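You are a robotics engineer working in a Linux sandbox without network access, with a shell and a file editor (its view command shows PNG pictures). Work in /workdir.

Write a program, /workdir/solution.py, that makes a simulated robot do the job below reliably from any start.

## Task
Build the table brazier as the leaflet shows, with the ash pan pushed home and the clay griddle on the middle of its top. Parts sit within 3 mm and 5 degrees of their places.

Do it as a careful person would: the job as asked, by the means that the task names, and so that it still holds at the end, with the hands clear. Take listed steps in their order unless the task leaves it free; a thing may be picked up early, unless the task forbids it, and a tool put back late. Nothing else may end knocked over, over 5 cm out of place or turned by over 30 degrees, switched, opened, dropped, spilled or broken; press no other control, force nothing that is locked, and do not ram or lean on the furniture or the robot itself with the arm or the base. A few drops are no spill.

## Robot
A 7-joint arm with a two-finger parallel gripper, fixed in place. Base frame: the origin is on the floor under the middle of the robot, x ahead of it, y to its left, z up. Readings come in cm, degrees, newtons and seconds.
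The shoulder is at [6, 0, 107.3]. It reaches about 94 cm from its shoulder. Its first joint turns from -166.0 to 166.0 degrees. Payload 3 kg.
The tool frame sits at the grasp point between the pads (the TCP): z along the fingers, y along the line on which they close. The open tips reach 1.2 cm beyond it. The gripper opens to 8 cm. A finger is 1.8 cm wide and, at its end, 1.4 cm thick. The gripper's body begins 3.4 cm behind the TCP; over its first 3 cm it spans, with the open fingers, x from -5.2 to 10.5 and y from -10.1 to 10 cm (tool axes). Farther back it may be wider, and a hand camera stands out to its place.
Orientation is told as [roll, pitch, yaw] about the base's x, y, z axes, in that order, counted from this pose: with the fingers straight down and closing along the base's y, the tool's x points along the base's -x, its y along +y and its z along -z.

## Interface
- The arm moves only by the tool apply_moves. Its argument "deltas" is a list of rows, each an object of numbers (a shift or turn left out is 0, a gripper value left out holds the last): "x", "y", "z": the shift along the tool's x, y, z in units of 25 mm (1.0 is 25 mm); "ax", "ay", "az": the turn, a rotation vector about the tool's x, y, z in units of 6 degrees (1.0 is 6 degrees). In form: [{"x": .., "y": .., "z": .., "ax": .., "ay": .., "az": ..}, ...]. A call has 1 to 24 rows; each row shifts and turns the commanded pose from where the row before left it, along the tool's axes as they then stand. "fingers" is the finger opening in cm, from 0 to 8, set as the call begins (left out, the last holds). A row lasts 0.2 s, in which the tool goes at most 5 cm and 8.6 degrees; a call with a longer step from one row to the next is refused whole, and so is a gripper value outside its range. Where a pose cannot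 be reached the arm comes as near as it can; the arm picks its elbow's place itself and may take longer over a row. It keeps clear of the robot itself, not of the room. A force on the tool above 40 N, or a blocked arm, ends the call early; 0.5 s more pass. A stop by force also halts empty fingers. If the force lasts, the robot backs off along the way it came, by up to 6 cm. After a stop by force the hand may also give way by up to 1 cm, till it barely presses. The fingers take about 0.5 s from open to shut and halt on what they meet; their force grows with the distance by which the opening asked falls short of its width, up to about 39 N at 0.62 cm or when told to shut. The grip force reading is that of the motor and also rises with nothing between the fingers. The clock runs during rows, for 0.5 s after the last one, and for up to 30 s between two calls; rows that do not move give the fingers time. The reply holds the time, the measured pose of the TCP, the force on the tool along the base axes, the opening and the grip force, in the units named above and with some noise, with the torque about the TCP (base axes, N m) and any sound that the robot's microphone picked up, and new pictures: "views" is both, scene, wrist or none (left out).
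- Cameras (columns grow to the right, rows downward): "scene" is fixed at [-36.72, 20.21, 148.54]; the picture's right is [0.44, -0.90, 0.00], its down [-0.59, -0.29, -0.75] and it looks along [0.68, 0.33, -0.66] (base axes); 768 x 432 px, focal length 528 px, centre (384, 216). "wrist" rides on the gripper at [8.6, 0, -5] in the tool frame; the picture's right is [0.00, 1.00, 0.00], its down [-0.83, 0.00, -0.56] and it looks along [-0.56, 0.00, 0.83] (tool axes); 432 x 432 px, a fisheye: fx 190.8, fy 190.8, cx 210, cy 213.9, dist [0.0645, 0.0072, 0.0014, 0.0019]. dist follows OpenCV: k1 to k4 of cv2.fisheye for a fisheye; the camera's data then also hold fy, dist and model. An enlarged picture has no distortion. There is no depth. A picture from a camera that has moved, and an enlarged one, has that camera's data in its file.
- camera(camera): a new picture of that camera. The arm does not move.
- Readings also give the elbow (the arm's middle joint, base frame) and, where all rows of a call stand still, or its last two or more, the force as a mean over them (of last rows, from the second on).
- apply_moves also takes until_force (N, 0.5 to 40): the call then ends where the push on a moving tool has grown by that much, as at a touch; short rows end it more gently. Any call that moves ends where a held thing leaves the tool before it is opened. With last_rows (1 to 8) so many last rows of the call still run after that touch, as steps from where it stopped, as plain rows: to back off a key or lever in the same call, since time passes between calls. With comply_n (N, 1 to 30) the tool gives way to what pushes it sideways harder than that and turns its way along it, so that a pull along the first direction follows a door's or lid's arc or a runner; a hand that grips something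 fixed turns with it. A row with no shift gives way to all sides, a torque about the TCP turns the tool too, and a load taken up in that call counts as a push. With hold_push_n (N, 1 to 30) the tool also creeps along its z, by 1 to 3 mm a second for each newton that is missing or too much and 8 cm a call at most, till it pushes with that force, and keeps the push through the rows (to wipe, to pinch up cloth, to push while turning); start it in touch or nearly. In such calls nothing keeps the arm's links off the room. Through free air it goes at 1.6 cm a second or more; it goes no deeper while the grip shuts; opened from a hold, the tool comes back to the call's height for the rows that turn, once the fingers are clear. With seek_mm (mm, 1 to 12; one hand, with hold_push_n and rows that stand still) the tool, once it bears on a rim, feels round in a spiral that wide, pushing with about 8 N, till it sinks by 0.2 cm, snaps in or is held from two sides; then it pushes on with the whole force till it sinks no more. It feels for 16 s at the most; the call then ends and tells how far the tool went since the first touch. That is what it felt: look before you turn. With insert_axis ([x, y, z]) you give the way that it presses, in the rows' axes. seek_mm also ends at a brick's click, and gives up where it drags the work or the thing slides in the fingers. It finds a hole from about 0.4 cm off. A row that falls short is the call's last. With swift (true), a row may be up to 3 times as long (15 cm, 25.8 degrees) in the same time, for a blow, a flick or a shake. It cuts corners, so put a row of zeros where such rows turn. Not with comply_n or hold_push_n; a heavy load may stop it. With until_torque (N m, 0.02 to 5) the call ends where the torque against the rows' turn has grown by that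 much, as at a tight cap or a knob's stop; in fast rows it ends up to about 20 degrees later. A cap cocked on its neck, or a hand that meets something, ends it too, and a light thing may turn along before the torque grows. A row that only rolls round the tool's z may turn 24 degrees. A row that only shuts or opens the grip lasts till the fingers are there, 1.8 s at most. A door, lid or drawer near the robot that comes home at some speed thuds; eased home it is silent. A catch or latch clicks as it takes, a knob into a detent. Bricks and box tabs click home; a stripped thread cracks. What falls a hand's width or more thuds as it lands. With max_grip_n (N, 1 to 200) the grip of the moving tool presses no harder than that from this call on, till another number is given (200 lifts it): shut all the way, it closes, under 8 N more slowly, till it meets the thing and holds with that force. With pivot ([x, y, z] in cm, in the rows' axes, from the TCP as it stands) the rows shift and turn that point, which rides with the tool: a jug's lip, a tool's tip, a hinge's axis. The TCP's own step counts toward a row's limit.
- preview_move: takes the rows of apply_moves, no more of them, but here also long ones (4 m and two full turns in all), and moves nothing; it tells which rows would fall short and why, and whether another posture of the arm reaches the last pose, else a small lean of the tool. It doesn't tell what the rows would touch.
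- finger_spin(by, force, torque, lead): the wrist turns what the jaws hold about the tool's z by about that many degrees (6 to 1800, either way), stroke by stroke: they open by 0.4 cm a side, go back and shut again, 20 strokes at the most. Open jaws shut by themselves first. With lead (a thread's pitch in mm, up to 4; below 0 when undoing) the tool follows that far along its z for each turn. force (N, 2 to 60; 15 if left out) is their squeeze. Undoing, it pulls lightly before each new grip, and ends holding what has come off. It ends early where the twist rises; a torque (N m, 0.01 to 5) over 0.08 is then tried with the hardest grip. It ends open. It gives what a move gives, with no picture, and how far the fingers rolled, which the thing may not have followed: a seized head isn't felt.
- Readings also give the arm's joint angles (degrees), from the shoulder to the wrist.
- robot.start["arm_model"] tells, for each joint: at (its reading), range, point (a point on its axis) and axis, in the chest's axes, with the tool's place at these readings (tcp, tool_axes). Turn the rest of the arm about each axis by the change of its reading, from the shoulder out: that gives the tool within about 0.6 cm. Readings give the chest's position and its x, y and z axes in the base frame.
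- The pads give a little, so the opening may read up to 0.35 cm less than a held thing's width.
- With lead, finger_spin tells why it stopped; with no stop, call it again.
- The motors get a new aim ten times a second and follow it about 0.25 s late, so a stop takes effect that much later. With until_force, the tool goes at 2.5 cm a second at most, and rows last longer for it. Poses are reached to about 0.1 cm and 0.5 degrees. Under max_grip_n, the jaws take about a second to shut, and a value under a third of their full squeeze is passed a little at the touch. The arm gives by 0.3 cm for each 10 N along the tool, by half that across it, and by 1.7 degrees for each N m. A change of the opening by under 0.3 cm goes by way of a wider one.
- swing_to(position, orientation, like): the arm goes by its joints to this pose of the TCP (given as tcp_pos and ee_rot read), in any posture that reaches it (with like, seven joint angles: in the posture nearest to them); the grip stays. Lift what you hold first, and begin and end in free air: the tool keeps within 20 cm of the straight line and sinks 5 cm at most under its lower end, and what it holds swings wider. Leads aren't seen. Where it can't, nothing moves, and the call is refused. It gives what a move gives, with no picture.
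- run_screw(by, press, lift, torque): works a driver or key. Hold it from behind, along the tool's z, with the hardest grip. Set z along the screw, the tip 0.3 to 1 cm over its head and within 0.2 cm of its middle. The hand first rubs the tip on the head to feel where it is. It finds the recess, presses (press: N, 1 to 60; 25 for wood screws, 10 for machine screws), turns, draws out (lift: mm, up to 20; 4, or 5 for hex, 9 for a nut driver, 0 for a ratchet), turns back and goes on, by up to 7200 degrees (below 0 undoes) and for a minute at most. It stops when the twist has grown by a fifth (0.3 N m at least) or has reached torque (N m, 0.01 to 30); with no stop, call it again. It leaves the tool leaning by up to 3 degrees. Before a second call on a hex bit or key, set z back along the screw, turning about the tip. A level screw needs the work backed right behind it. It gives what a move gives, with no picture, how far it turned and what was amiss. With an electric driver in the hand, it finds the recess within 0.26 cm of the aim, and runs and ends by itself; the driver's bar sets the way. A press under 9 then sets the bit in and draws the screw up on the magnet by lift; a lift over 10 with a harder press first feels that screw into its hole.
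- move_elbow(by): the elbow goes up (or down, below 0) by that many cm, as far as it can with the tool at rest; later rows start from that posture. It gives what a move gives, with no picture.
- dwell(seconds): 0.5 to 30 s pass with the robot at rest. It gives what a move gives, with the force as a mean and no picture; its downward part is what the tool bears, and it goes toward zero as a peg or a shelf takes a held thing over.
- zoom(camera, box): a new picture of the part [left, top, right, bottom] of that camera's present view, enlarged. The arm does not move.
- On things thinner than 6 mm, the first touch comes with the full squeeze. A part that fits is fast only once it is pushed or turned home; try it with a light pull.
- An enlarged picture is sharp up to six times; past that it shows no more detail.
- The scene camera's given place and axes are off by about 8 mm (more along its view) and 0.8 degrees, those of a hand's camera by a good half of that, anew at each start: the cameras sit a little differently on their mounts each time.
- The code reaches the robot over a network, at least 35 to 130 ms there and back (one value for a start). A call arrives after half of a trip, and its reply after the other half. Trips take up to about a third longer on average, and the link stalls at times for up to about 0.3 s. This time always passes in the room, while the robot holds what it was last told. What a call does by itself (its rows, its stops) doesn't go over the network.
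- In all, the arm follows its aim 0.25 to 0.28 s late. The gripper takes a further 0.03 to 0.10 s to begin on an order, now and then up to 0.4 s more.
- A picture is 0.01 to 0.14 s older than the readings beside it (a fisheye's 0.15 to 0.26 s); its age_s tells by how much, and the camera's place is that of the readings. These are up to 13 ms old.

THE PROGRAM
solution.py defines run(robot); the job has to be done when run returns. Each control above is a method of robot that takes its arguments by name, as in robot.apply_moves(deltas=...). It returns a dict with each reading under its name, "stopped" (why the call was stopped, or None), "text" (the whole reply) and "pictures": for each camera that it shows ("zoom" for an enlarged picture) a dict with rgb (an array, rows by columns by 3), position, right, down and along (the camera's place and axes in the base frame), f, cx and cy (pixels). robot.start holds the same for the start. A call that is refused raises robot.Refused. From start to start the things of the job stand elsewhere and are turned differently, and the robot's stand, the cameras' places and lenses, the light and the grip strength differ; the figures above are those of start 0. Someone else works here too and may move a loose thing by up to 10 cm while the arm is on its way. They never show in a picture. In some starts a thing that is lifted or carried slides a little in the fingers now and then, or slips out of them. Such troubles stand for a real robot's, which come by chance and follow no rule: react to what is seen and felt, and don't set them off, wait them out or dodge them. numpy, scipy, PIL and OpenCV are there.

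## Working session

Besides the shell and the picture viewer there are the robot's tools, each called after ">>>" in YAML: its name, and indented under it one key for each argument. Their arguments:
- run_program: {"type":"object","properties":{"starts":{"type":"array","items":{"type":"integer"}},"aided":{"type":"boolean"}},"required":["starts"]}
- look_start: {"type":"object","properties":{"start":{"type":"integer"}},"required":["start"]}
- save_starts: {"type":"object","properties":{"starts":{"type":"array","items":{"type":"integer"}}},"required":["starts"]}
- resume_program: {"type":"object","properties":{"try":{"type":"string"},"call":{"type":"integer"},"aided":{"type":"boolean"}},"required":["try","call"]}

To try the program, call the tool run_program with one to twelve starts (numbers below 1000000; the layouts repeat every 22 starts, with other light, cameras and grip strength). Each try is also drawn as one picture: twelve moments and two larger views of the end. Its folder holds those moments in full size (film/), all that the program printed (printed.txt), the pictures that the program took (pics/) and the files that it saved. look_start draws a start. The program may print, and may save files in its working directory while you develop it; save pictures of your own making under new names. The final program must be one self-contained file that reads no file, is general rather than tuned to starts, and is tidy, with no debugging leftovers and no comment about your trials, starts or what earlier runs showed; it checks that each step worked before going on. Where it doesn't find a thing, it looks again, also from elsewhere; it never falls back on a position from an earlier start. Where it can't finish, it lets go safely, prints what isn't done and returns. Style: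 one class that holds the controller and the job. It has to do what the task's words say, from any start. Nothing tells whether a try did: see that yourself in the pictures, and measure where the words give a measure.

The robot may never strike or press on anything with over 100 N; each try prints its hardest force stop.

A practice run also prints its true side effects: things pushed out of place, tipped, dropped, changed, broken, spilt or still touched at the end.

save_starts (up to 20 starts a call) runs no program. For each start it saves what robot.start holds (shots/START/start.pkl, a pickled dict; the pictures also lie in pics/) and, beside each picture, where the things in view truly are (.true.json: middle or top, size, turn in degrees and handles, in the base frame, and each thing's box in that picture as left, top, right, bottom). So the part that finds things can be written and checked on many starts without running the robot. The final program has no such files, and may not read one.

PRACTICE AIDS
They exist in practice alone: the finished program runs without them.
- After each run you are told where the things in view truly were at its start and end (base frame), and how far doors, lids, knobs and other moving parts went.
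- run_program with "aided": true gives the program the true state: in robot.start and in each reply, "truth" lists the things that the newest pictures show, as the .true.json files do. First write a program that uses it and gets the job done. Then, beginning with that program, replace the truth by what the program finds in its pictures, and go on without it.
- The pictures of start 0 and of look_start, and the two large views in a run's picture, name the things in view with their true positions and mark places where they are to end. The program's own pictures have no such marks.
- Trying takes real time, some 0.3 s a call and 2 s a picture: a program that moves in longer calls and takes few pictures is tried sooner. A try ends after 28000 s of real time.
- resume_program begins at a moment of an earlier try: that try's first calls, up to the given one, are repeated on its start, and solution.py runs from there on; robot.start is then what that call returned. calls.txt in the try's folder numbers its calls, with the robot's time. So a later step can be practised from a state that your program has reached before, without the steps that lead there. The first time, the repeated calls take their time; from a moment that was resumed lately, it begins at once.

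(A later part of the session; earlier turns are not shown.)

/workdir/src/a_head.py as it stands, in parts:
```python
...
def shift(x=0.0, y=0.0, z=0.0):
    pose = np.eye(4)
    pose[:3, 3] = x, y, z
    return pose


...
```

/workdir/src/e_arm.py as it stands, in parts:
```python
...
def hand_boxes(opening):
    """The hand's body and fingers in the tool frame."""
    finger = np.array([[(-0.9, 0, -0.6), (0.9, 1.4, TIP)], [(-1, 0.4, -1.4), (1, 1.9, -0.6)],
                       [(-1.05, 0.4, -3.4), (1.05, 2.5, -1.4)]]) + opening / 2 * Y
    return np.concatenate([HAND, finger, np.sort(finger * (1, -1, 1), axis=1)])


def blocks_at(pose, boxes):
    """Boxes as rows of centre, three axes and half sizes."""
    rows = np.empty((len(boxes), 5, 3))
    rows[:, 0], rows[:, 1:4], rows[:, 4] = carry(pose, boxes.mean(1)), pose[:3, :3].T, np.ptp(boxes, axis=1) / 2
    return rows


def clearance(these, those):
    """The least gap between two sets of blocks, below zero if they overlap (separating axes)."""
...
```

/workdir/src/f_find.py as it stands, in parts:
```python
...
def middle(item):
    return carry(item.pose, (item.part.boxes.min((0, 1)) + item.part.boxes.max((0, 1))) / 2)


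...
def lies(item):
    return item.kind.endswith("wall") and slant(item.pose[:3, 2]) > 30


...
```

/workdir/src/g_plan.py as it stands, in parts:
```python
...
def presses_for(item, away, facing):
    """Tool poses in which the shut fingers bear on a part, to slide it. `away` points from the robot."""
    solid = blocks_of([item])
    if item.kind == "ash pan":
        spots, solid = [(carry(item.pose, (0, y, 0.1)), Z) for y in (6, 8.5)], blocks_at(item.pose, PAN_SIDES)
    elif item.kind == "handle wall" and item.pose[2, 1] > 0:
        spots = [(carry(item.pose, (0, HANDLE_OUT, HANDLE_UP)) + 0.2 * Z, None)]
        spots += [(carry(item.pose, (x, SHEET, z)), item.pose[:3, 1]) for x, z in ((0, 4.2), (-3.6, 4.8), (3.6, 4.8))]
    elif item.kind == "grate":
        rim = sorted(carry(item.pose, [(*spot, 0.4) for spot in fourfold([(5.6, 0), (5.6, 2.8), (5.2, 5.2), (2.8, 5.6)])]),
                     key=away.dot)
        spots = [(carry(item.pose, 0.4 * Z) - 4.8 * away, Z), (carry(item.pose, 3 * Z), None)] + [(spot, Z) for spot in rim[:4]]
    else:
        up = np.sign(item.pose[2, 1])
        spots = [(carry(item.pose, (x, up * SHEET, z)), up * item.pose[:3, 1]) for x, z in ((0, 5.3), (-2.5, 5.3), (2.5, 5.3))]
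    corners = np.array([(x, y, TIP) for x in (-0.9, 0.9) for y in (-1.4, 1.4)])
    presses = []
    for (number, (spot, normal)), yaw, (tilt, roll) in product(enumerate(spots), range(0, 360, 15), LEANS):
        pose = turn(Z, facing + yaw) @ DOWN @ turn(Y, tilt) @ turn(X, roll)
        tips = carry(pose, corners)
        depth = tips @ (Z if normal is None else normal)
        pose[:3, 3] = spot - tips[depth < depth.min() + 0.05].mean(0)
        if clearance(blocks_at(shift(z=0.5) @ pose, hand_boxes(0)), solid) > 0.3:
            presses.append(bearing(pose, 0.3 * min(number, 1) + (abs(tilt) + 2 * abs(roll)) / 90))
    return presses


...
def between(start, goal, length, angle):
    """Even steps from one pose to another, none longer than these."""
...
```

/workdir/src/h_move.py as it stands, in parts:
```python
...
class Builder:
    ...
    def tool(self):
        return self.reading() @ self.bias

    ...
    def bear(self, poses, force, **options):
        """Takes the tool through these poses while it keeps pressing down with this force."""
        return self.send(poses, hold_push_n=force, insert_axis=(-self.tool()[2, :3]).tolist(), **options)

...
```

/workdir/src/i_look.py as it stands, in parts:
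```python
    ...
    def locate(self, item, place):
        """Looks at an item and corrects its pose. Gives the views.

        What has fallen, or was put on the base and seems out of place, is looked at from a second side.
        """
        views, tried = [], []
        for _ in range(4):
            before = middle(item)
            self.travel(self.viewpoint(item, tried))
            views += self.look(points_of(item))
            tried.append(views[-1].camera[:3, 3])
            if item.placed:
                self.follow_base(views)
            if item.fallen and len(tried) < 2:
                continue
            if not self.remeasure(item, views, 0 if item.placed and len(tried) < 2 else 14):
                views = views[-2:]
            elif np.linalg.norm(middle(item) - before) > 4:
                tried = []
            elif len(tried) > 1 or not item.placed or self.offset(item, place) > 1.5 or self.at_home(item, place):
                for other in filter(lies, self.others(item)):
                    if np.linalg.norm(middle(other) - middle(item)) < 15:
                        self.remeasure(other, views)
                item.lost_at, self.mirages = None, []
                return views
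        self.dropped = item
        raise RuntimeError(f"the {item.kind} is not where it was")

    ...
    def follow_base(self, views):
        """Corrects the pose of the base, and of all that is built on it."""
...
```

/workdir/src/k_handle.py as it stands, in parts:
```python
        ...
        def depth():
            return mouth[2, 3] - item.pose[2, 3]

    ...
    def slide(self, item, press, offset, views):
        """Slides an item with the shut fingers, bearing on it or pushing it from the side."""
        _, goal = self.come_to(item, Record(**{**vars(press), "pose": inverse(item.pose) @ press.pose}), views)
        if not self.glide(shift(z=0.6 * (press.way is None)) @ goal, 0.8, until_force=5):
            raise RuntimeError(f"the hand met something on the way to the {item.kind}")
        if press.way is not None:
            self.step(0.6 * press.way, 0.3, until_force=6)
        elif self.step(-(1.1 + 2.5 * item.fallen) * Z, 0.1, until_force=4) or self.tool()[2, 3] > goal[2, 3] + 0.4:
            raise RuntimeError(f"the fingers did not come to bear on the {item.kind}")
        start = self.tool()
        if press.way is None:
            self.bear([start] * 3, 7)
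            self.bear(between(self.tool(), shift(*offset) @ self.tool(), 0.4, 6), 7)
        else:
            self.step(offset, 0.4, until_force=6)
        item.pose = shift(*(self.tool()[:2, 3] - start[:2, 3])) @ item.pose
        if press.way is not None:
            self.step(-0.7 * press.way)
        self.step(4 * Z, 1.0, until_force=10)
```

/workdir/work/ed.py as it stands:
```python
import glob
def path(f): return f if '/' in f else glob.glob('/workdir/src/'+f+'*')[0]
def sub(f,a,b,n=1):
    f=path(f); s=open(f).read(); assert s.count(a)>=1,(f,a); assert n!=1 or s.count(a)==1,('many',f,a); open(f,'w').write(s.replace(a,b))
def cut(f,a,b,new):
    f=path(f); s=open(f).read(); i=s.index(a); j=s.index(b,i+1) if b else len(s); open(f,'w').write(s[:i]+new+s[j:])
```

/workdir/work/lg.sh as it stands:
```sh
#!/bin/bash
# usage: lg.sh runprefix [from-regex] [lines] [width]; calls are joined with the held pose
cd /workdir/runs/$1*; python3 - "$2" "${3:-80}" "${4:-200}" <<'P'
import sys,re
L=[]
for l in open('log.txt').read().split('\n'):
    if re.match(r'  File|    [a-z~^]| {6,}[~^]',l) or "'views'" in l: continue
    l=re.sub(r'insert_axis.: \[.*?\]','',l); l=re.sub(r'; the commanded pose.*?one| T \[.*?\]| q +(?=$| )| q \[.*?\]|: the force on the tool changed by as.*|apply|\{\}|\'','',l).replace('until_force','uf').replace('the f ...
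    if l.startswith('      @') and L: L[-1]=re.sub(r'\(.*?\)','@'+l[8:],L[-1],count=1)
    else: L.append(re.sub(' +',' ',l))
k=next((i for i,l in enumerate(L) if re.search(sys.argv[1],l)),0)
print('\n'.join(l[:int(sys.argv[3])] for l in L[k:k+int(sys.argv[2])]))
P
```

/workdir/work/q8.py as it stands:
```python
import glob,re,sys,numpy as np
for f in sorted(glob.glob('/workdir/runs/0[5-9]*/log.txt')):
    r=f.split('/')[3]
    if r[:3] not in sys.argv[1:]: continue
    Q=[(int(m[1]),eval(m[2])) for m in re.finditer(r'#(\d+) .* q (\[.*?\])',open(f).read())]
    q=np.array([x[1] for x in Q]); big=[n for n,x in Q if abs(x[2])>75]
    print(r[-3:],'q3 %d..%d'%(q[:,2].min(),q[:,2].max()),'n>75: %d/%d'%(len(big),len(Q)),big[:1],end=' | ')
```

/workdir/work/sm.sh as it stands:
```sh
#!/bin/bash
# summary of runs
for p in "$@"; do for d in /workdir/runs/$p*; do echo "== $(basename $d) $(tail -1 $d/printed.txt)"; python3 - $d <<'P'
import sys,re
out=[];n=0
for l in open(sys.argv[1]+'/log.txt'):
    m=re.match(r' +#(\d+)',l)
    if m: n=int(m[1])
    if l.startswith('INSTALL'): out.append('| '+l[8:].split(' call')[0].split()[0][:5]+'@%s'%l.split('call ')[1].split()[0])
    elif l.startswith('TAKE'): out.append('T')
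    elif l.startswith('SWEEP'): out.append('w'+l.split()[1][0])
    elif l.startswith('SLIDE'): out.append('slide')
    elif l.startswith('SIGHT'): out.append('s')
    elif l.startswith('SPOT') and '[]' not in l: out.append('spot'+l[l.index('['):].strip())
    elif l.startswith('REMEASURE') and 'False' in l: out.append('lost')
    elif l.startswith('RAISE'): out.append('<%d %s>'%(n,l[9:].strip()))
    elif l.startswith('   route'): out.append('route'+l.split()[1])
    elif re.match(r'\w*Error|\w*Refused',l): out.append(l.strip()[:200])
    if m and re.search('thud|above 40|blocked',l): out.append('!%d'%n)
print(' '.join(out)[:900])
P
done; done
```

>>> run_program:
  starts: [548,549,550,551,552,553,554,555,556,557]

```text
start 548: the program ran to its end; ended at 280 s after 115 calls; force stops 0; side effects: none; picture: runs/079_start548/film.png
truly, at the start (base frame, cm): pierced wall middle [48.3, 26.9, 79.3], turned -40.0 degrees; handle wall middle [57.8, 36.3, 75.8], turned -34.0 degrees; handle wall middle [45.7, 60.5, 75.5], turned -42.0 degrees; draught wall middle [46.1, 24.3, 79.3], turned -40.0 degrees; ash pan middle [71.6, 23.3, 75.7], turned -63.0 degrees; fire grate middle [80.1, 41.6, 75.5], turned 47.0 degrees; pot frame middle [31.1, 71.1, 75.0], turned -45.0 degrees; clay griddle middle [14.5, 60.7, 75.5], turned 39.0 degrees; wall rack middle [50.1, 29.0, 75.1], turned -40.0 degrees; brazier base middle [37.2, 46.4, 79.9], turned -45.0 degrees
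truly, at the end (base frame, cm): pierced wall middle [45.4, 50.0, 80.3], turned -49.0 degrees; handle wall middle [44.9, 40.5, 80.3], turned -139.0 degrees; handle wall middle [46.5, 60.0, 75.5], turned -40.0 degrees; draught wall middle [46.1, 24.3, 79.3], turned -40.0 degrees; ash pan middle [71.6, 23.3, 75.7], turned -63.0 degrees; fire grate middle [80.1, 41.6, 75.5], turned 47.0 degrees; pot frame middle [31.1, 71.1, 75.0], turned -45.0 degrees; clay griddle middle [14.5, 60.7, 75.5], turned 39.0 degrees; brazier leaflet middle [61.4, 66.4, 87.3], turned -45.0 degrees; brazier base middle [39.4, 44.8, 79.9], turned -49.0 degrees; wall rack middle [50.1, 29.0, 75.1], turned -40.0 degrees; ring bracket middle [8.1, 80.4, 75.7], turned -41.0 degrees
Not done: handle wall, draught wall, ash pan, grate, pot frame, griddle
calls 115 t 280.4 real 416 cpu 113

start 549: the program ran to its end; ended at 736 s after 390 calls; force stops 0; side effects: none; picture: runs/079_start549/film.png
truly, at the start (base frame, cm): pierced wall middle [46.0, 46.4, 79.3], turned -2.0 degrees; handle wall middle [47.3, 49.5, 79.3], turned 178.0 degrees; handle wall middle [40.7, 65.5, 75.5], turned -77.0 degrees; draught wall middle [45.9, 43.1, 79.3], turned -2.0 degrees; ash pan middle [64.5, 47.9, 75.7], turned -147.0 degrees; fire grate middle [56.0, 66.6, 75.5], turned 85.0 degrees; pot frame middle [6.6, 67.5, 75.0], turned 0.0 degrees; clay griddle middle [6.1, 45.3, 75.5], turned 44.0 degrees; brazier base middle [28.5, 54.1, 79.9], turned 0.0 degrees; wall rack middle [46.1, 49.2, 75.1], turned -2.0 degrees
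truly, at the end (base frame, cm): handle wall middle [35.3, 55.7, 80.3], turned -90.0 degrees; handle wall middle [21.8, 55.7, 80.3], turned 90.0 degrees; draught wall middle [28.6, 49.1, 80.3], turned 0.0 degrees; ash pan middle [28.7, 53.6, 77.5], turned 0.0 degrees; fire grate middle [28.6, 55.7, 81.1], turned 0.0 degrees; pot frame middle [28.6, 55.7, 85.9], turned 0.0 degrees; clay griddle middle [28.6, 55.6, 88.5], turned 1.0 degrees; brazier base middle [28.6, 54.3, 79.9], turned 0.0 degrees; wall rack middle [46.1, 49.3, 75.1], turned -1.0 degrees; brazier leaflet middle [31.5, 85.4, 87.3], turned 0.0 degrees
calls 390 t 736.3 real 981 cpu 164

start 550: the program ran to its end; ended at 622 s after 291 calls; force stops 0; side effects: none; picture: runs/079_start550/film.png
truly, at the start (base frame, cm): pierced wall middle [43.0, 47.6, 79.3], turned -9.0 degrees; handle wall middle [43.5, 50.8, 79.3], turned -9.0 degrees; handle wall middle [36.1, 67.9, 75.5], turned -96.0 degrees; draught wall middle [42.5, 44.3, 79.3], turned -9.0 degrees; ash pan middle [60.7, 46.4, 75.7], turned -4.0 degrees; fire grate middle [57.2, 72.0, 75.5], turned 166.0 degrees; pot frame middle [1.0, 67.5, 75.0], turned 0.0 degrees; clay griddle middle [2.8, 48.9, 75.5], turned 21.0 degrees; wall rack middle [43.5, 50.3, 75.1], turned -9.0 degrees
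truly, at the end (base frame, cm): handle wall middle [30.3, 55.6, 80.3], turned -90.0 degrees; handle wall middle [16.7, 55.4, 80.3], turned 90.0 degrees; draught wall middle [23.4, 49.0, 80.3], turned 0.0 degrees; ash pan middle [23.4, 53.5, 77.5], turned 0.0 degrees; fire grate middle [23.6, 55.6, 81.1], turned -179.0 degrees; pot frame middle [23.5, 55.5, 85.9], turned 0.0 degrees; clay griddle middle [23.5, 55.6, 88.5], turned 0.0 degrees; brazier base middle [23.5, 54.2, 79.9], turned 0.0 degrees; wall rack middle [43.4, 50.2, 75.1], turned -9.0 degrees; brazier leaflet middle [26.5, 85.4, 87.3], turned 0.0 degrees
calls 291 t 621.8 real 795 cpu 118

start 551: the program ran to its end; ended at 565 s after 273 calls; force stops 0; side effects: none; picture: runs/079_start551/film.png
truly, at the start (base frame, cm): pierced wall middle [51.4, 36.1, 79.3], turned -3.0 degrees; handle wall middle [48.0, 56.4, 75.5], turned -115.0 degrees; handle wall middle [51.7, 43.9, 79.3], turned -3.0 degrees; draught wall middle [51.2, 32.7, 79.3], turned -3.0 degrees; ash pan middle [69.6, 36.3, 75.7], turned -6.0 degrees; fire grate middle [67.2, 59.0, 75.5], turned 82.0 degrees; pot frame middle [5.7, 60.2, 75.0], turned -90.0 degrees; clay griddle middle [13.0, 39.0, 75.5], turned 20.0 degrees
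truly, at the end (base frame, cm): handle wall middle [26.7, 45.6, 80.3], turned 90.0 degrees; handle wall middle [40.2, 45.5, 80.3], turned -90.0 degrees; draught wall middle [33.5, 39.0, 80.3], turned 0.0 degrees; ash pan middle [33.5, 43.5, 77.5], turned 0.0 degrees; fire grate middle [33.4, 45.5, 81.1], turned 0.0 degrees; pot frame middle [33.4, 45.6, 85.9], turned -90.0 degrees; clay griddle middle [33.5, 45.5, 88.5], turned 1.0 degrees; brazier base middle [33.5, 44.2, 79.9], turned 0.0 degrees; wall rack middle [51.5, 38.7, 75.1], turned -2.0 degrees; brazier leaflet middle [36.5, 75.4, 87.3], turned 0.0 degrees
calls 273 t 564.8 real 769 cpu 122

start 552: the program ran to its end; ended at 639 s after 319 calls; force stops 0; side effects: none; picture: runs/079_start552/film.png
truly, at the start (base frame, cm): pierced wall middle [47.2, 40.8, 79.3], turned -4.0 degrees; handle wall middle [44.5, 59.5, 75.5], turned -52.0 degrees; handle wall middle [47.8, 48.6, 79.3], turned -4.0 degrees; draught wall middle [47.0, 37.5, 79.3], turned -4.0 degrees; ash pan middle [63.4, 40.8, 75.7], turned 173.0 degrees; fire grate middle [62.5, 63.8, 75.5], turned 102.0 degrees; pot frame middle [6.0, 62.5, 75.0], turned 0.0 degrees; clay griddle middle [4.9, 42.5, 75.5], turned 106.0 degrees
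truly, at the end (base frame, cm): handle wall middle [21.7, 50.6, 80.3], turned 90.0 degrees; handle wall middle [35.2, 50.6, 80.3], turned -90.0 degrees; draught wall middle [28.4, 44.0, 80.3], turned 0.0 degrees; ash pan middle [28.4, 48.5, 77.5], turned 0.0 degrees; pot frame middle [28.4, 50.6, 85.9], turned 0.0 degrees; clay griddle middle [28.4, 50.6, 88.5], turned -179.0 degrees; brazier base middle [28.5, 49.2, 79.9], turned 0.0 degrees; wall rack middle [47.4, 43.6, 75.1], turned -4.0 degrees; brazier leaflet middle [31.5, 80.4, 87.3], turned 0.0 degrees
calls 319 t 639.4 real 869 cpu 133

start 553: the program ran to its end; ended at 748 s after 371 calls; force stops 1, the hardest at 40 N; side effects: none; picture: runs/079_start553/film.png
truly, at the start (base frame, cm): pierced wall middle [42.1, 42.0, 79.3], turned -4.0 degrees; handle wall middle [42.4, 45.3, 79.3], turned -4.0 degrees; handle wall middle [39.5, 57.3, 75.6], turned -15.0 degrees; draught wall middle [41.9, 38.7, 79.3], turned -4.0 degrees; ash pan middle [59.0, 42.3, 75.7], turned -17.0 degrees; fire grate middle [56.9, 64.8, 75.5], turned -16.0 degrees; pot frame middle [1.0, 62.5, 75.0], turned 0.0 degrees; clay griddle middle [3.0, 44.0, 75.5], turned 20.0 degrees; brazier base middle [23.5, 49.1, 79.9], turned 0.0 degrees; brazier leaflet middle [26.5, 80.4, 87.3], turned 0.0 degrees; wall rack middle [42.3, 44.8, 75.1], turned -4.0 degrees
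truly, at the end (base frame, cm): handle wall middle [16.8, 50.5, 80.3], turned 90.0 degrees; draught wall middle [23.5, 44.0, 80.3], turned 0.0 degrees; ash pan middle [23.6, 48.5, 77.5], turned 0.0 degrees; fire grate middle [23.5, 50.5, 81.1], turned 0.0 degrees; pot frame middle [23.4, 50.5, 85.9], turned 0.0 degrees; clay griddle middle [23.5, 50.5, 88.5], turned -1.0 degrees; brazier base middle [23.5, 49.2, 79.9], turned 0.0 degrees; wall rack middle [42.3, 44.7, 75.1], turned -4.0 degrees; brazier leaflet middle [26.5, 80.4, 87.3], turned 0.0 degrees
calls 371 t 748.0 real 938 cpu 146

start 554: the program ran to its end; ended at 634 s after 307 calls; force stops 0; side effects: none; picture: runs/079_start554/film.png
truly, at the start (base frame, cm): pierced wall middle [43.0, 37.2, 79.3], turned 0.0 degrees; handle wall middle [31.1, 58.2, 75.5], turned -168.0 degrees; handle wall middle [42.8, 29.0, 75.8], turned 38.0 degrees; draught wall middle [43.0, 33.9, 79.3], turned 0.0 degrees; ash pan middle [58.5, 41.1, 75.7], turned 0.0 degrees; fire grate middle [56.0, 58.0, 75.5], turned 0.0 degrees; pot frame middle [1.0, 57.5, 75.0], turned 0.0 degrees; clay griddle middle [3.0, 39.0, 75.5], turned 20.0 degrees; brazier base middle [23.5, 44.1, 79.9], turned 0.0 degrees; wall rack middle [43.0, 40.0, 75.1], turned 0.0 degrees; brazier leaflet middle [26.5, 75.4, 87.3], turned 0.0 degrees
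truly, at the end (base frame, cm): handle wall middle [16.8, 45.7, 80.3], turned 89.0 degrees; handle wall middle [30.4, 45.6, 80.3], turned -91.0 degrees; draught wall middle [23.5, 39.1, 80.3], turned 0.0 degrees; ash pan middle [23.6, 43.5, 77.5], turned 0.0 degrees; fire grate middle [23.6, 45.6, 81.1], turned 0.0 degrees; pot frame middle [23.5, 45.6, 85.9], turned 0.0 degrees; clay griddle middle [23.6, 45.7, 88.5], turned -1.0 degrees; brazier base middle [23.5, 44.3, 79.9], turned 0.0 degrees; wall rack middle [43.0, 40.0, 75.1], turned 0.0 degrees; brazier leaflet middle [26.5, 75.4, 87.3], turned 0.0 degrees
calls 307 t 633.9 real 842 cpu 130

start 555: the program ran to its end; ended at 813 s after 401 calls; force stops 0; side effects: none; picture: runs/079_start555/film.png
truly, at the start (base frame, cm): pierced wall middle [58.8, 4.4, 79.3], turned -44.0 degrees; handle wall middle [61.1, 6.7, 79.3], turned -44.0 degrees; handle wall middle [72.7, 18.9, 75.5], turned -99.0 degrees; draught wall middle [56.5, 2.0, 79.3], turned -44.0 degrees; ash pan middle [74.0, -3.1, 75.7], turned -36.0 degrees; fire grate middle [87.8, 8.9, 75.5], turned 143.0 degrees; pot frame middle [44.9, 50.6, 75.0], turned -45.0 degrees; clay griddle middle [33.2, 36.1, 75.5], turned -25.0 degrees; wall rack middle [60.8, 6.4, 75.1], turned -44.0 degrees; brazier base middle [51.4, 25.2, 79.9], turned -45.0 degrees
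truly, at the end (base frame, cm): handle wall middle [47.5, 30.9, 80.3], turned 45.0 degrees; draught wall middle [47.7, 21.6, 80.3], turned -45.0 degrees; ash pan middle [50.8, 24.8, 77.5], turned -45.0 degrees; fire grate middle [52.4, 26.1, 81.1], turned 135.0 degrees; pot frame middle [52.4, 26.2, 85.9], turned -45.0 degrees; clay griddle middle [52.2, 26.3, 88.5], turned -44.0 degrees; brazier base middle [51.4, 25.2, 79.9], turned -45.0 degrees; wall rack middle [60.6, 6.3, 75.1], turned -44.0 degrees; brazier leaflet middle [75.6, 45.2, 87.3], turned -45.0 degrees
calls 401 t 812.7 real 1028 cpu 201

start 556: the program ran to its end; ended at 690 s after 332 calls; force stops 0; side effects: none; picture: runs/079_start556/film.png
truly, at the start (base frame, cm): pierced wall middle [51.8, 37.6, 79.3], turned -7.0 degrees; handle wall middle [65.8, 49.1, 75.5], turned -162.0 degrees; handle wall middle [51.4, 52.6, 75.6], turned 128.0 degrees; draught wall middle [51.4, 34.2, 79.3], turned -7.0 degrees; ash pan middle [70.3, 33.9, 75.7], turned -28.0 degrees; fire grate middle [69.3, 62.4, 75.5], turned 69.0 degrees; pot frame middle [11.0, 57.5, 75.0], turned 0.0 degrees; clay griddle middle [11.5, 38.1, 75.5], turned 166.0 degrees; ring bracket middle [-11.1, 47.6, 75.7], turned 4.0 degrees; hinge fork middle [-10.7, 37.5, 76.8], turned 0.0 degrees; column sleeve middle [-20.0, 38.5, 77.7], turned 0.0 degrees; brazier base middle [33.5, 44.1, 79.9], turned 0.0 degrees
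truly, at the end (base frame, cm): pierced wall middle [33.7, 52.3, 80.3], turned 0.0 degrees; handle wall middle [26.8, 45.6, 80.3], turned 90.0 degrees; handle wall middle [40.4, 45.5, 80.3], turned -90.0 degrees; draught wall middle [33.7, 39.1, 80.3], turned 0.0 degrees; ash pan middle [33.5, 43.6, 77.5], turned 0.0 degrees; fire grate middle [33.5, 45.7, 81.1], turned 0.0 degrees; pot frame middle [33.6, 45.7, 85.9], turned 0.0 degrees; clay griddle middle [33.6, 45.6, 88.5], turned -179.0 degrees; brazier base middle [33.6, 44.3, 79.9], turned 0.0 degrees; wall rack middle [51.9, 40.4, 75.1], turned -6.0 degrees; brazier leaflet middle [36.5, 75.4, 87.3], turned 0.0 degrees
calls 332 t 689.5 real 840 cpu 135

start 557: the program ran to its end; ended at 643 s after 317 calls; force stops 0; side effects: none; picture: runs/079_start557/film.png
truly, at the start (base frame, cm): pierced wall middle [48.1, 34.1, 79.3], turned -2.0 degrees; handle wall middle [45.5, 57.2, 75.5], turned -50.0 degrees; handle wall middle [48.3, 41.9, 79.3], turned -2.0 degrees; draught wall middle [48.0, 30.8, 79.3], turned -2.0 degrees; ash pan middle [63.4, 39.7, 75.7], turned -1.0 degrees; fire grate middle [62.6, 58.2, 75.5], turned 82.0 degrees; pot frame middle [6.0, 57.5, 75.0], turned 0.0 degrees; clay griddle middle [8.0, 39.0, 75.5], turned 20.0 degrees; brazier base middle [28.5, 44.1, 79.9], turned 0.0 degrees; wall rack middle [48.2, 36.9, 75.1], turned -2.0 degrees; brazier leaflet middle [31.5, 75.4, 87.3], turned 0.0 degrees
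truly, at the end (base frame, cm): handle wall middle [35.3, 45.5, 80.3], turned -90.0 degrees; ash pan middle [28.6, 43.4, 77.5], turned 0.0 degrees; pot frame middle [28.5, 45.5, 85.9], turned 0.0 degrees; clay griddle middle [28.6, 45.5, 88.5], turned 1.0 degrees; brazier base middle [28.5, 44.1, 79.9], turned 0.0 degrees; wall rack middle [48.2, 36.9, 75.1], turned -2.0 degrees; brazier leaflet middle [31.5, 75.4, 87.3], turned 0.0 degrees
calls 317 t 643.0 real 889 cpu 141
```

```bash
cd /workdir; work/sm.sh 079 | cut -c1-600; cd work; python3 q8.py 079
```

```text
== 079_start548 calls 115 t 280.4 real 416 cpu 113
| pierc@20 T s | handl@49 T s route-0.2 s wT | handl@80 slide <97 advance the hand cannot get at the handle wall> <101 advance the hand cannot get at the handle wall> <105 advance the hand cannot get at the handle wall> <109 advance the hand cannot get at the handle wall> <113 advance the hand cannot get at the handle wall>
== 079_start549 calls 390 t 736.3 real 981 cpu 164
| pierc@20 T s | handl@50 T route-0.2 s wT | handl@78 slide T s s wF s wF s wF s wF s wT !179 !181 !183 !185 !188 | draug@197 T s | ash@242 T s s route-0.7 | grate@279 slide T s s | pot@317 T s s s | gridd@349 T <358 take the fingers did not get the griddle> T s s
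== 079_start550 calls 291 t 621.8 real 795 cpu 118
| pierc@20 T s wT | handl@51 T s wT | handl@78 slide T s s | draug@125 T s | ash@150 T s s | grate@185 slide T s s | pot@229 T s s | gridd@259 T s s
== 079_start551 calls 273 t 564.8 real 769 cpu 122
| pierc@21 T s | handl@47 T s wT | handl@79 slide T s route-0.2 s | draug@121 T s | ash@147 T s s | grate@186 slide T s s | pot@222 T s s | gridd@247 T s s
== 079_start552 calls 319 t 639.4 real 869 cpu 133
spot['ash pan'] | pierc@28 T s wT | handl@61 T s wT | handl@97 slide T s s | draug@141 T s wT | ash@175 T s T s s | grate@228 slide lost T s s | pot@269 T s s | gridd@294 T s s
== 079_start553 calls 371 t 748.0 real 938 cpu 146
| pierc@20 T s wF s wT | handl@63 T <75 travel the handle wall slipped out of the fingers> T s s | handl@111 slide T s s wT | draug@161 T s wT | ash@191 T s <203 take the ash pan has slid towards the finger tips> T s T s s | grate@275 slide T s s | pot@316 T s s | gridd@343 T s s
== 079_start554 calls 307 t 633.9 real 842 cpu 130
| pierc@20 T route-0.2 s | handl@46 T s route-0.7 s | handl@78 T s s | draug@125 T s | ash@151 T <160 take the hand met something on the way to the ash pan> T s T s s | grate@221 T s s | pot@251 T s s | gridd@279 T s s
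== 079_start555 calls 401 t 812.7 real 1028 cpu 201
| pierc@20 T s wT | handl@65 T s wF s wT | handl@104 T s route-0.2 s wF s wT route-0.2 | draug@155 T s | ash@183 T s s | grate@220 slide T s s | pot@259 T s s s | gridd@298 T s s T s s <350 advance the griddle does not come to rest where it should> T s s
== 079_start556 calls 332 t 689.5 real 840 cpu 135
| pierc@21 T s wT | handl@53 T s s T s | handl@123 T s route-0.2 s | draug@157 T s wT | ash@199 T s s | grate@234 slide lost <239 slide the grate is no longer where it was> slide T s s | pot@284 T s s | gridd@309 T s s
== 079_start557 calls 317 t 643.0 real 889 cpu 141
| pierc@20 T s | handl@45 T s wT | handl@82 slide T s s | draug@129 T s wT | ash@165 T s s | grate@212 T s !225 <225 travel the grate slipped out of the fingers> T s s | pot@257 T s s s | gridd@293 T s s
548 q3 -13..29 n>75: 0/33 [] | 549 q3 -26..27 n>75: 0/113 [] | 550 q3 -42..50 n>75: 0/100 [] | 551 q3 2..70 n>75: 0/89 [] | 552 q3 -17..53 n>75: 0/108 [] | 553 q3 -19..55 n>75: 0/122 [] | 554 q3 -73..51 n>75: 0/109 [] | 555 q3 -13..54 n>75: 0/120 [] | 556 q3 -30..42 n>75: 0/111 [] | 557 q3 -14..55 n>75: 0/100 [] | 
```

```bash
cd /workdir; work/lg.sh 079_start548 'SPOT' 12 150; work/lg.sh 079_start548 'INSTALL handle wall call 49' 70 175 | grep -vE "^ #.*[^FS]$" | cut -c1-175 | head -60
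```

```text
SPOT d001_spot missing [] 
 base 0.79 (-0.00 -0.00 0.00 | -0.0 0.0 0.0) 
 leaflet 0.00 (3.01 20.31 0.53 | 60.5 0.1 -0.0) 
 pot frame 0.88 (-21.74 11.71 -0.01 | -0.0 0.0 90.0) 
 griddle 0.86 (-26.19 -7.40 0.00 | 0.0 -0.0 -99.1) 
 draught wall 0.80 (21.92 -10.71 0.80 | -0.5 -0.0 -175.5) 
 handle wall 0.94 (20.95 10.31 0.78 | 79.6 0.5 10.8) 
 handle wall 0.93 (-4.23 18.90 2.44 | 104.7 -0.3 2.9) 
 pierced wall 0.77 (21.64 -7.37 0.80 | -0.1 0.0 -175.3) 
 rack 0.82 (21.40 -4.67 -0.01 | -0.0 -0.0 4.7) 
 grate 0.80 (33.74 25.35 -0.00 | -0.0 0.0 91.6) 
 ash pan 0.75 (39.13 2.14 -0.00 | -0.0 -0.0 -17.9)
INSTALL handle wall call 49 cpu 43
ROUND call 49
REMEASURE handle wall True (20.94 10.37 0.94 | 81.0 0.0 10.7) change (0.00 -0.06 -0.22 | 1.2 -0.3 -0.1) d008_re_handle_wall
TAKE handle wall (-0.00 1.70 7.08 | -0.0 60.0 90.0) open 6.800000000000001 scoop 46 short 0.0
REMEASURE handle wall True (20.93 10.37 0.92 | 80.5 0.1 10.7) change (-0.01 -0.02 -0.01 | -0.5 -0.0 -0.1) d009_re_handle_wall
SIGHT handle wall base (0.00 0.00 0.00 | 0.0 0.0 -0.0) item (21.79 6.06 2.83 | 27.1 0.1 9.5) from grip (-0.05 -0.04 0.15 | -0.5 2.3 0.9) [0.91/185] d010_sight_handle_wall
 route -0.2 26
 BASE (-0.01 0.05 0.01 | 0.0 0.0 -0.1) 0.96/760
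SIGHT handle wall base (-0.01 0.05 0.01 | 0.0 0.0 -0.1) item (6.43 0.05 11.99 | 12.1 -0.2 -89.6) from grip (-0.11 0.01 0.17 | -0.2 3.3 1.3) [0.91/187, 0.76/187, 0.87/210] d011
SWEEP True (6.60 0.07 10.45 | 12.7 0.0 -90.1)
ROUND call 77
 BASE (-0.02 -0.01 -0.01 | 0.0 0.0 0.2) 0.92/591
REMEASURE handle wall True (6.58 0.03 1.77 | -0.0 0.0 -90.0) change (-0.03 -0.02 -0.03 | -0.0 0.0 -0.0) d012_re_handle_wall
INSTALL handle wall call 80 cpu 54
ROUND call 80
REMEASURE handle wall True (-4.13 18.93 2.48 | 105.2 -0.0 2.9) change (-0.01 -0.06 -0.06 | 0.8 0.2 0.0) d013_re_handle_wall
SLIDE handle wall (-3.78 11.25 3.82 | -0.0 10.0 90.0) [12.6 0. -0. ] 
REMEASURE handle wall True (-4.11 18.94 2.46 | 105.0 0.0 2.8) change (0.01 -0.02 0.00 | -0.2 -0.1 -0.0) d014_re_handle_wall
ROUND call 92
REMEASURE handle wall True (-3.35 19.17 2.46 | 105.5 -0.1 5.0) change (-11.32 -0.20 -0.73 | 0.5 2.1 -0.4) d015_re_handle_wall
REMEASURE handle wall True (-3.34 19.20 2.44 | 105.2 -0.1 4.8) change (0.01 -0.03 -0.03 | -0.3 -0.2 -0.0) d016_re_handle_wall
RAISE in advance the hand cannot get at the handle wall
PRINT the hand cannot get at the handle wall
ROUND call 99
REMEASURE handle wall True (-3.36 19.20 2.47 | 105.4 0.0 4.8) change (-0.03 0.02 -0.01 | 0.2 -0.0 -0.1) d017_re_handle_wall
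RAISE in advance the hand cannot get at the handle wall
PRINT the hand cannot get at the handle wall
ROUND call 103
REMEASURE handle wall True (-3.38 19.19 2.48 | 105.4 0.0 4.8) change (-0.01 0.02 0.01 | -0.0 0.0 0.0) d018_re_handle_wall
RAISE in advance the hand cannot get at the handle wall
PRINT the hand cannot get at the handle wall
ROUND call 107
REMEASURE handle wall True (-3.34 19.21 2.47 | 105.3 0.0 4.8) change (0.04 -0.02 -0.02 | -0.0 -0.0 0.0) d019_re_handle_wall
```

View /workdir/runs/079_start548/film.png

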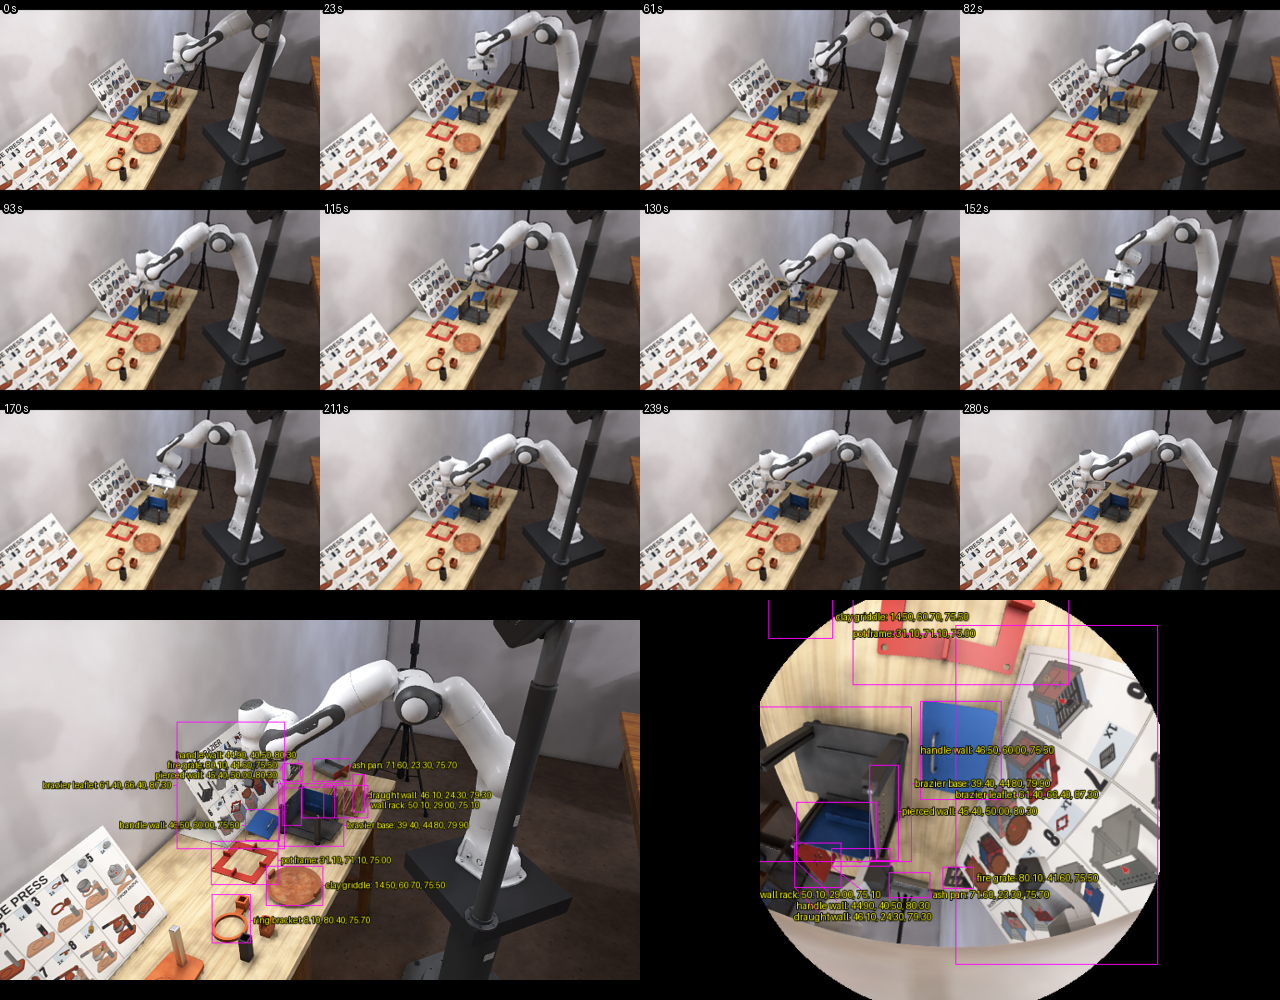

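```bash
cd /workdir; grep -A14 '^SLIDE' runs/079_start548/log.txt | sed -E "s/'insert_axis.*\]\}/}/" | cut -c1-230; grep -l . runs/*/log.txt | awk -F'start' '{ n=$2+0; if (n%22==20) print $0}' | tr '\n' ' '
```

```text
SLIDE handle wall (-3.78 11.25 3.82 | -0.0 10.0 90.0) [12.6  0.  -0. ] 
   #84 t184.8 apply12 {'fingers': 0.0} (-3.76 11.39 9.85 | -0.2 9.8 90.4) F [0.2, 0.0, 1.2] T [-0.01, 0.03, -0.01] w 0.0 20.2 q [44, 48, 17, 81, -12, 62, 18]  
   #85 t185.6 apply1 {'views': 'wrist'} (-3.78 11.40 9.80 | -0.3 9.8 90.4) F [-0.08, 0.27, -0.18] T [0.03, -0.03, -0.01] w 0.0 20.3 q   
REMEASURE handle wall True (-4.11 18.94 2.46 | 105.0 0.0 2.8) change (0.01 -0.02 0.00 | -0.2 -0.1 -0.0)  d014_re_handle_wall
   #87 t188.6 apply7 {'until_force': 5} (-3.70 11.24 4.39 | 0.2 10.1 90.0) F [0.3, -0.6, -0.5] T [0.01, 0.02, 0.01] w 0.0 20.1 q [44, 54, 16, 80, -13, 58, 18]  
   #88 t190.9 apply11 {'until_force': 4} (-3.64 11.17 3.85 | -0.0 10.5 89.9) F [-0.5, -1.0, -0.1] T [0.0, -0.01, -0.01] w 0.0 20.1 q [45, 54, 16, 79, -13, 58, 18] stopped in row 9: the force on the tool changed by as much as was a
   #89 t192.0 apply3 {'hold_push_n': 7, } (-3.65 11.20 3.83 | 0.1 10.4 90.0) F [-1.47, -2.46, 6.19] T [-0.01, 0.01, -0.01] w 0.0 20.0 q   
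   #90 t197.4 apply24 {'hold_push_n': 7, } (5.54 11.17 2.09 | -0.5 10.8 89.6) F [-3.0, 2.2, 6.2] T [-0.48, -0.04, -0.19] w 0.0 19.9 q [38, 54, 14, 82, -14, 56, 12]  
   #91 t199.6 apply8 {'hold_push_n': 7, } (8.47 11.19 2.12 | -0.8 11.1 88.7) F [-4.0, 4.6, 7.8] T [-0.67, -0.06, -0.66] w 0.0 20.5 q [37, 54, 13, 82, -13, 56, 10]  
   #92 t201.8 apply5 {'until_force': 10} (8.92 11.13 5.78 | -0.1 10.3 89.8) F [-0.7, 0.5, 0.5] T [-0.01, 0.0, 0.03] w 0.0 20.2 q   
ROUND call 92
   #93 t205.7 apply15 {} (7.20 14.41 14.42 | 0.2 -4.8 2.0) F [-0.1, 0.4, 0.1] T [-0.01, -0.03, 0.03] w 0.0 20.0 q [51, 40, -2, 88, -4, 52, 94]  
   #94 t206.5 apply1 {'views': 'wrist'} (7.25 14.40 14.42 | 0.2 -4.8 2.2) F [0.1, 0.09, -0.07] T [0.02, 0.02, -0.02] w 0.0 20.0 q   
REMEASURE handle wall True (-3.35 19.17 2.46 | 105.5 -0.1 5.0) change (-11.32 -0.20 -0.73 | 0.5 2.1 -0.4)  d015_re_handle_wall
   #96 t211.1 apply4 {} (-3.90 14.76 14.76 | -0.2 -5.5 10.8) F [-0.8, -0.1, -0.3] T [0.03, -0.04, 0.0] w 0.0 19.6 q   
runs/034_start108/log.txt runs/038_start306/log.txt runs/046_start108/log.txt runs/059_start504/log.txt runs/063_start526/log.txt runs/064_start526/log.txt runs/079_start548/log.txt 
```

```bash
cd /workdir/work; cat > e8.py <<'E'
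from ed import *
sub('g','''        pose[:3, 3] = spot - tips[depth < depth.min() + 0.05].mean(0)
        if clearance(blocks_at(shift(z=0.5) @ pose, hand_boxes(0)), solid) > 0.3:
''','''        touching = tips[depth < depth.min() + 0.05]
        pose[:3, 3] = spot - touching.mean(0)
        if normal is None and np.ptp(touching @ item.pose[:3, 2 if lies(item) else 1]) < 0.9:
            continue      # an edge of the fingers that ran along the handle or the fin would slip off it
        if clearance(blocks_at(shift(z=0.5) @ pose, hand_boxes(0)), solid) > 0.3:
''')
sub('k','''            self.bear([start] * 3, 7)
            self.bear(between(self.tool(), shift(*offset) @ self.tool(), 0.4, 6), 7)
''','''            self.bear([start] * 3, 7)
            level = self.tool()[2, 3]
            for pose in between(start, shift(*offset) @ start, 3.2, 6):
                self.bear(between(self.tool(), shift(z=self.tool()[2, 3] - pose[2, 3]) @ pose, 0.4, 6), 7)
                if self.tool()[2, 3] < level - 0.8:      # the fingers have slipped off
                    break
''')
sub('i','''            if item.placed:
                self.follow_base(views)
''','''            if np.linalg.norm(middle(item) - middle(self.base)) < 22:
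                self.follow_base(views)
''')
E
python3 e8.py; python3 e25.py 079_start548/state80.pkl 079_start548/state99.pkl 063_start526/state[789]?.pkl 059_start504/state[789]?.pkl; grep -h "^SLIDE handle" runs/06[239]*/log.txt ../runs/0[567][2399]*/log.txt 2>/dev/null | sort | cut -c19-80 | head -50 | paste - -
```

```text
079_start548/state80.pkl [('(-4.11 18.86 2.52 | 104.5 0.0 2.6)', True)]
   2s SLIDE [16.6 -0.   0. ]  at (-3.92 13.77 2.65 | 0.0 5.0 -90.0) TAKE (-0.00 1.70 7.08 | -0.0 60.0 90.0) open 6.8 scoop 46 short 0.0 cost 0.05 merit 1.2
079_start548/state99.pkl [('(-3.34 19.20 2.44 | 105.2 -0.1 4.8)', True)]
   4s the hand cannot get at the handle wall
(-0.74 17.70 3.90 | 0.0 20.0 -90.0) [-0.5 -1.9 -0. ] 	(-1.26 16.19 3.92 | 0.0 20.0 -90.0) [-3.9  1.  -0. ] 
(-2.61 17.76 3.95 | -0.0 20.0 -90.0) [-3.5 -2.   0. ] 	(-3.44 11.77 3.97 | 0.0 30.0 75.0) [14. -0. -0.] 
(-3.78 11.25 3.82 | -0.0 10.0 90.0) [12.6  0.  -0. ] 	(-4.33 17.27 3.89 | 0.0 20.0 -90.0) [8. 0. 0.] 
(-5.56 15.83 3.68 | 0.0 0.0 60.0) [-1.9 -0.5  0. ] 	(0.60 17.59 3.87 | 0.0 20.0 -90.0) [ 0.7 -2.5 -0. ] 
(0.75 17.52 3.92 | -0.0 20.0 -90.0) [-4.  0. -0.] 	(0.75 17.58 3.90 | 0.0 20.0 -90.0) [-2.  0. -0.] 
(10.01 12.66 3.74 | -0.0 0.0 -150.0) [ 3.9 -1.  -0. ] 	(10.07 11.94 3.81 | 0.0 10.0 90.0) [ 1.8 -1.8  0. ] 
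(10.09 12.73 3.72 | 0.0 -0.0 -90.0) [ 1.7 -1.  -0. ] 	(10.71 15.77 2.47 | -0.0 0.0 105.0) [-2.  0. -0.] 
(12.03 8.64 2.83 | 0.0 -20.0 180.0) [0.7 2.5 0. ] 	(12.08 8.62 2.86 | -0.0 -20.0 -180.0) [0.5 1.9 0. ] 
(12.18 11.97 3.70 | -0.0 -0.0 15.0) [2.5 0.7 0. ] 	(12.21 12.07 3.72 | 0.0 -0.0 -165.0) [ 3.9 -1.   0. ] 
(12.25 12.04 3.73 | 0.0 0.0 -165.0) [ 3.9 -1.  -0. ] 	(12.30 12.78 2.50 | -0.0 0.0 90.0) [2.8 2.8 0. ] 
(12.33 12.66 2.47 | 0.0 0.0 90.0) [ 2.8  2.8 -0. ] 	(12.37 12.58 2.49 | 0.0 -0.0 90.0) [3.3 3.3 0. ] 
(13.91 7.39 3.65 | -0.0 -0.0 180.0) [ 2.  0. -0.] 	(13.98 7.26 3.65 | -0.0 0.0 180.0) [ 2.6 -0.  -0. ] 
(13.99 7.45 3.70 | 0.0 -0.0 -180.0) [ 2.  0. -0.] 	(14.77 6.73 3.66 | -0.0 -0.0 -180.0) [ 4.4  1.2 -0. ] 
(14.78 6.75 3.71 | -0.0 0.0 180.0) [3.9 1.  0. ] 	(15.05 9.94 3.67 | -0.0 -0.0 -0.0) [ 2.6 -0.   0. ] 
(15.06 9.87 3.64 | -0.0 -0.0 -0.0) [ 2. -0.  0.] 	(15.08 9.98 3.67 | -0.0 0.0 75.0) [ 1.9 -0.5  0. ] 
(15.43 4.35 4.15 | 0.0 -0.0 165.0) [4.4 1.2 0. ] 	(15.47 4.41 4.16 | -0.0 0.0 165.0) [3.9 1.  0. ] 
(15.48 4.41 4.20 | -0.0 0.0 165.0) [ 3.9  1.  -0. ] 	(17.31 6.29 5.01 | 0.0 0.0 135.0) [ 1.9 -0.5 -0. ] 
(17.45 4.52 3.60 | -0.0 0.0 150.0) [1.9 0.5 0. ] 	(17.48 6.13 4.86 | 0.0 0.0 150.0) [ 2.5 -0.7 -0. ] 
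(17.66 11.66 3.69 | -0.0 0.0 -0.0) [ 1.7 -1.  -0. ] 	(17.70 11.61 3.67 | 0.0 0.0 -0.0) [ 1.3 -2.3 -0. ] 
(18.08 4.68 3.61 | -0.0 -0.0 45.0) [ 2. -0. -0.] 	(18.28 6.66 4.95 | 0.0 5.0 120.0) [ 2.3 -1.3  0. ] 
(18.39 6.97 4.96 | 0.0 5.0 135.0) [ 1.4 -1.4 -0. ] 	(19.35 6.66 4.88 | 0.0 0.0 135.0) [ 2.3 -1.3 -0. ] 
(19.63 6.25 5.09 | -0.0 -5.0 0.0) [ 1.9 -0.5 -0. ] 	(19.98 9.90 4.83 | -0.0 0.0 0.0) [-4.  0.  0.] 
(2.86 17.69 3.87 | 0.0 20.0 -90.0) [-3.5 -2.  -0. ] 	(20.68 6.69 5.01 | -0.0 -5.0 0.0) [ 2.5 -0.7 -0. ] 
(20.72 9.78 4.74 | -0.0 0.0 -0.0) [-4.6  0.   0. ] 	(7.52 14.62 3.68 | 0.0 5.0 120.0) [1.4 1.4 0. ] 
(7.57 15.12 3.75 | -0.0 5.0 120.0) [-1.7  1.   0. ] 	(7.66 15.15 3.77 | -0.0 5.0 120.0) [-2.5  0.7 -0. ] Traceback (most recent call last):
  File "/workdir/work/e25.py", line 7, in <module>
    it=b.choose(kind,place); print(f,[(rel(B@t.pose),t is it) for t in b.things if t.kind==kind])
  File "src", line 2124, in choose
  File "src", line 1567, in survey
  File "src", line 1502, in look_round
  File "src", line 1422, in travel
  File "src", line 1302, in send
AttributeError: 'types.SimpleNamespace' object has no attribute 'apply_moves'
```

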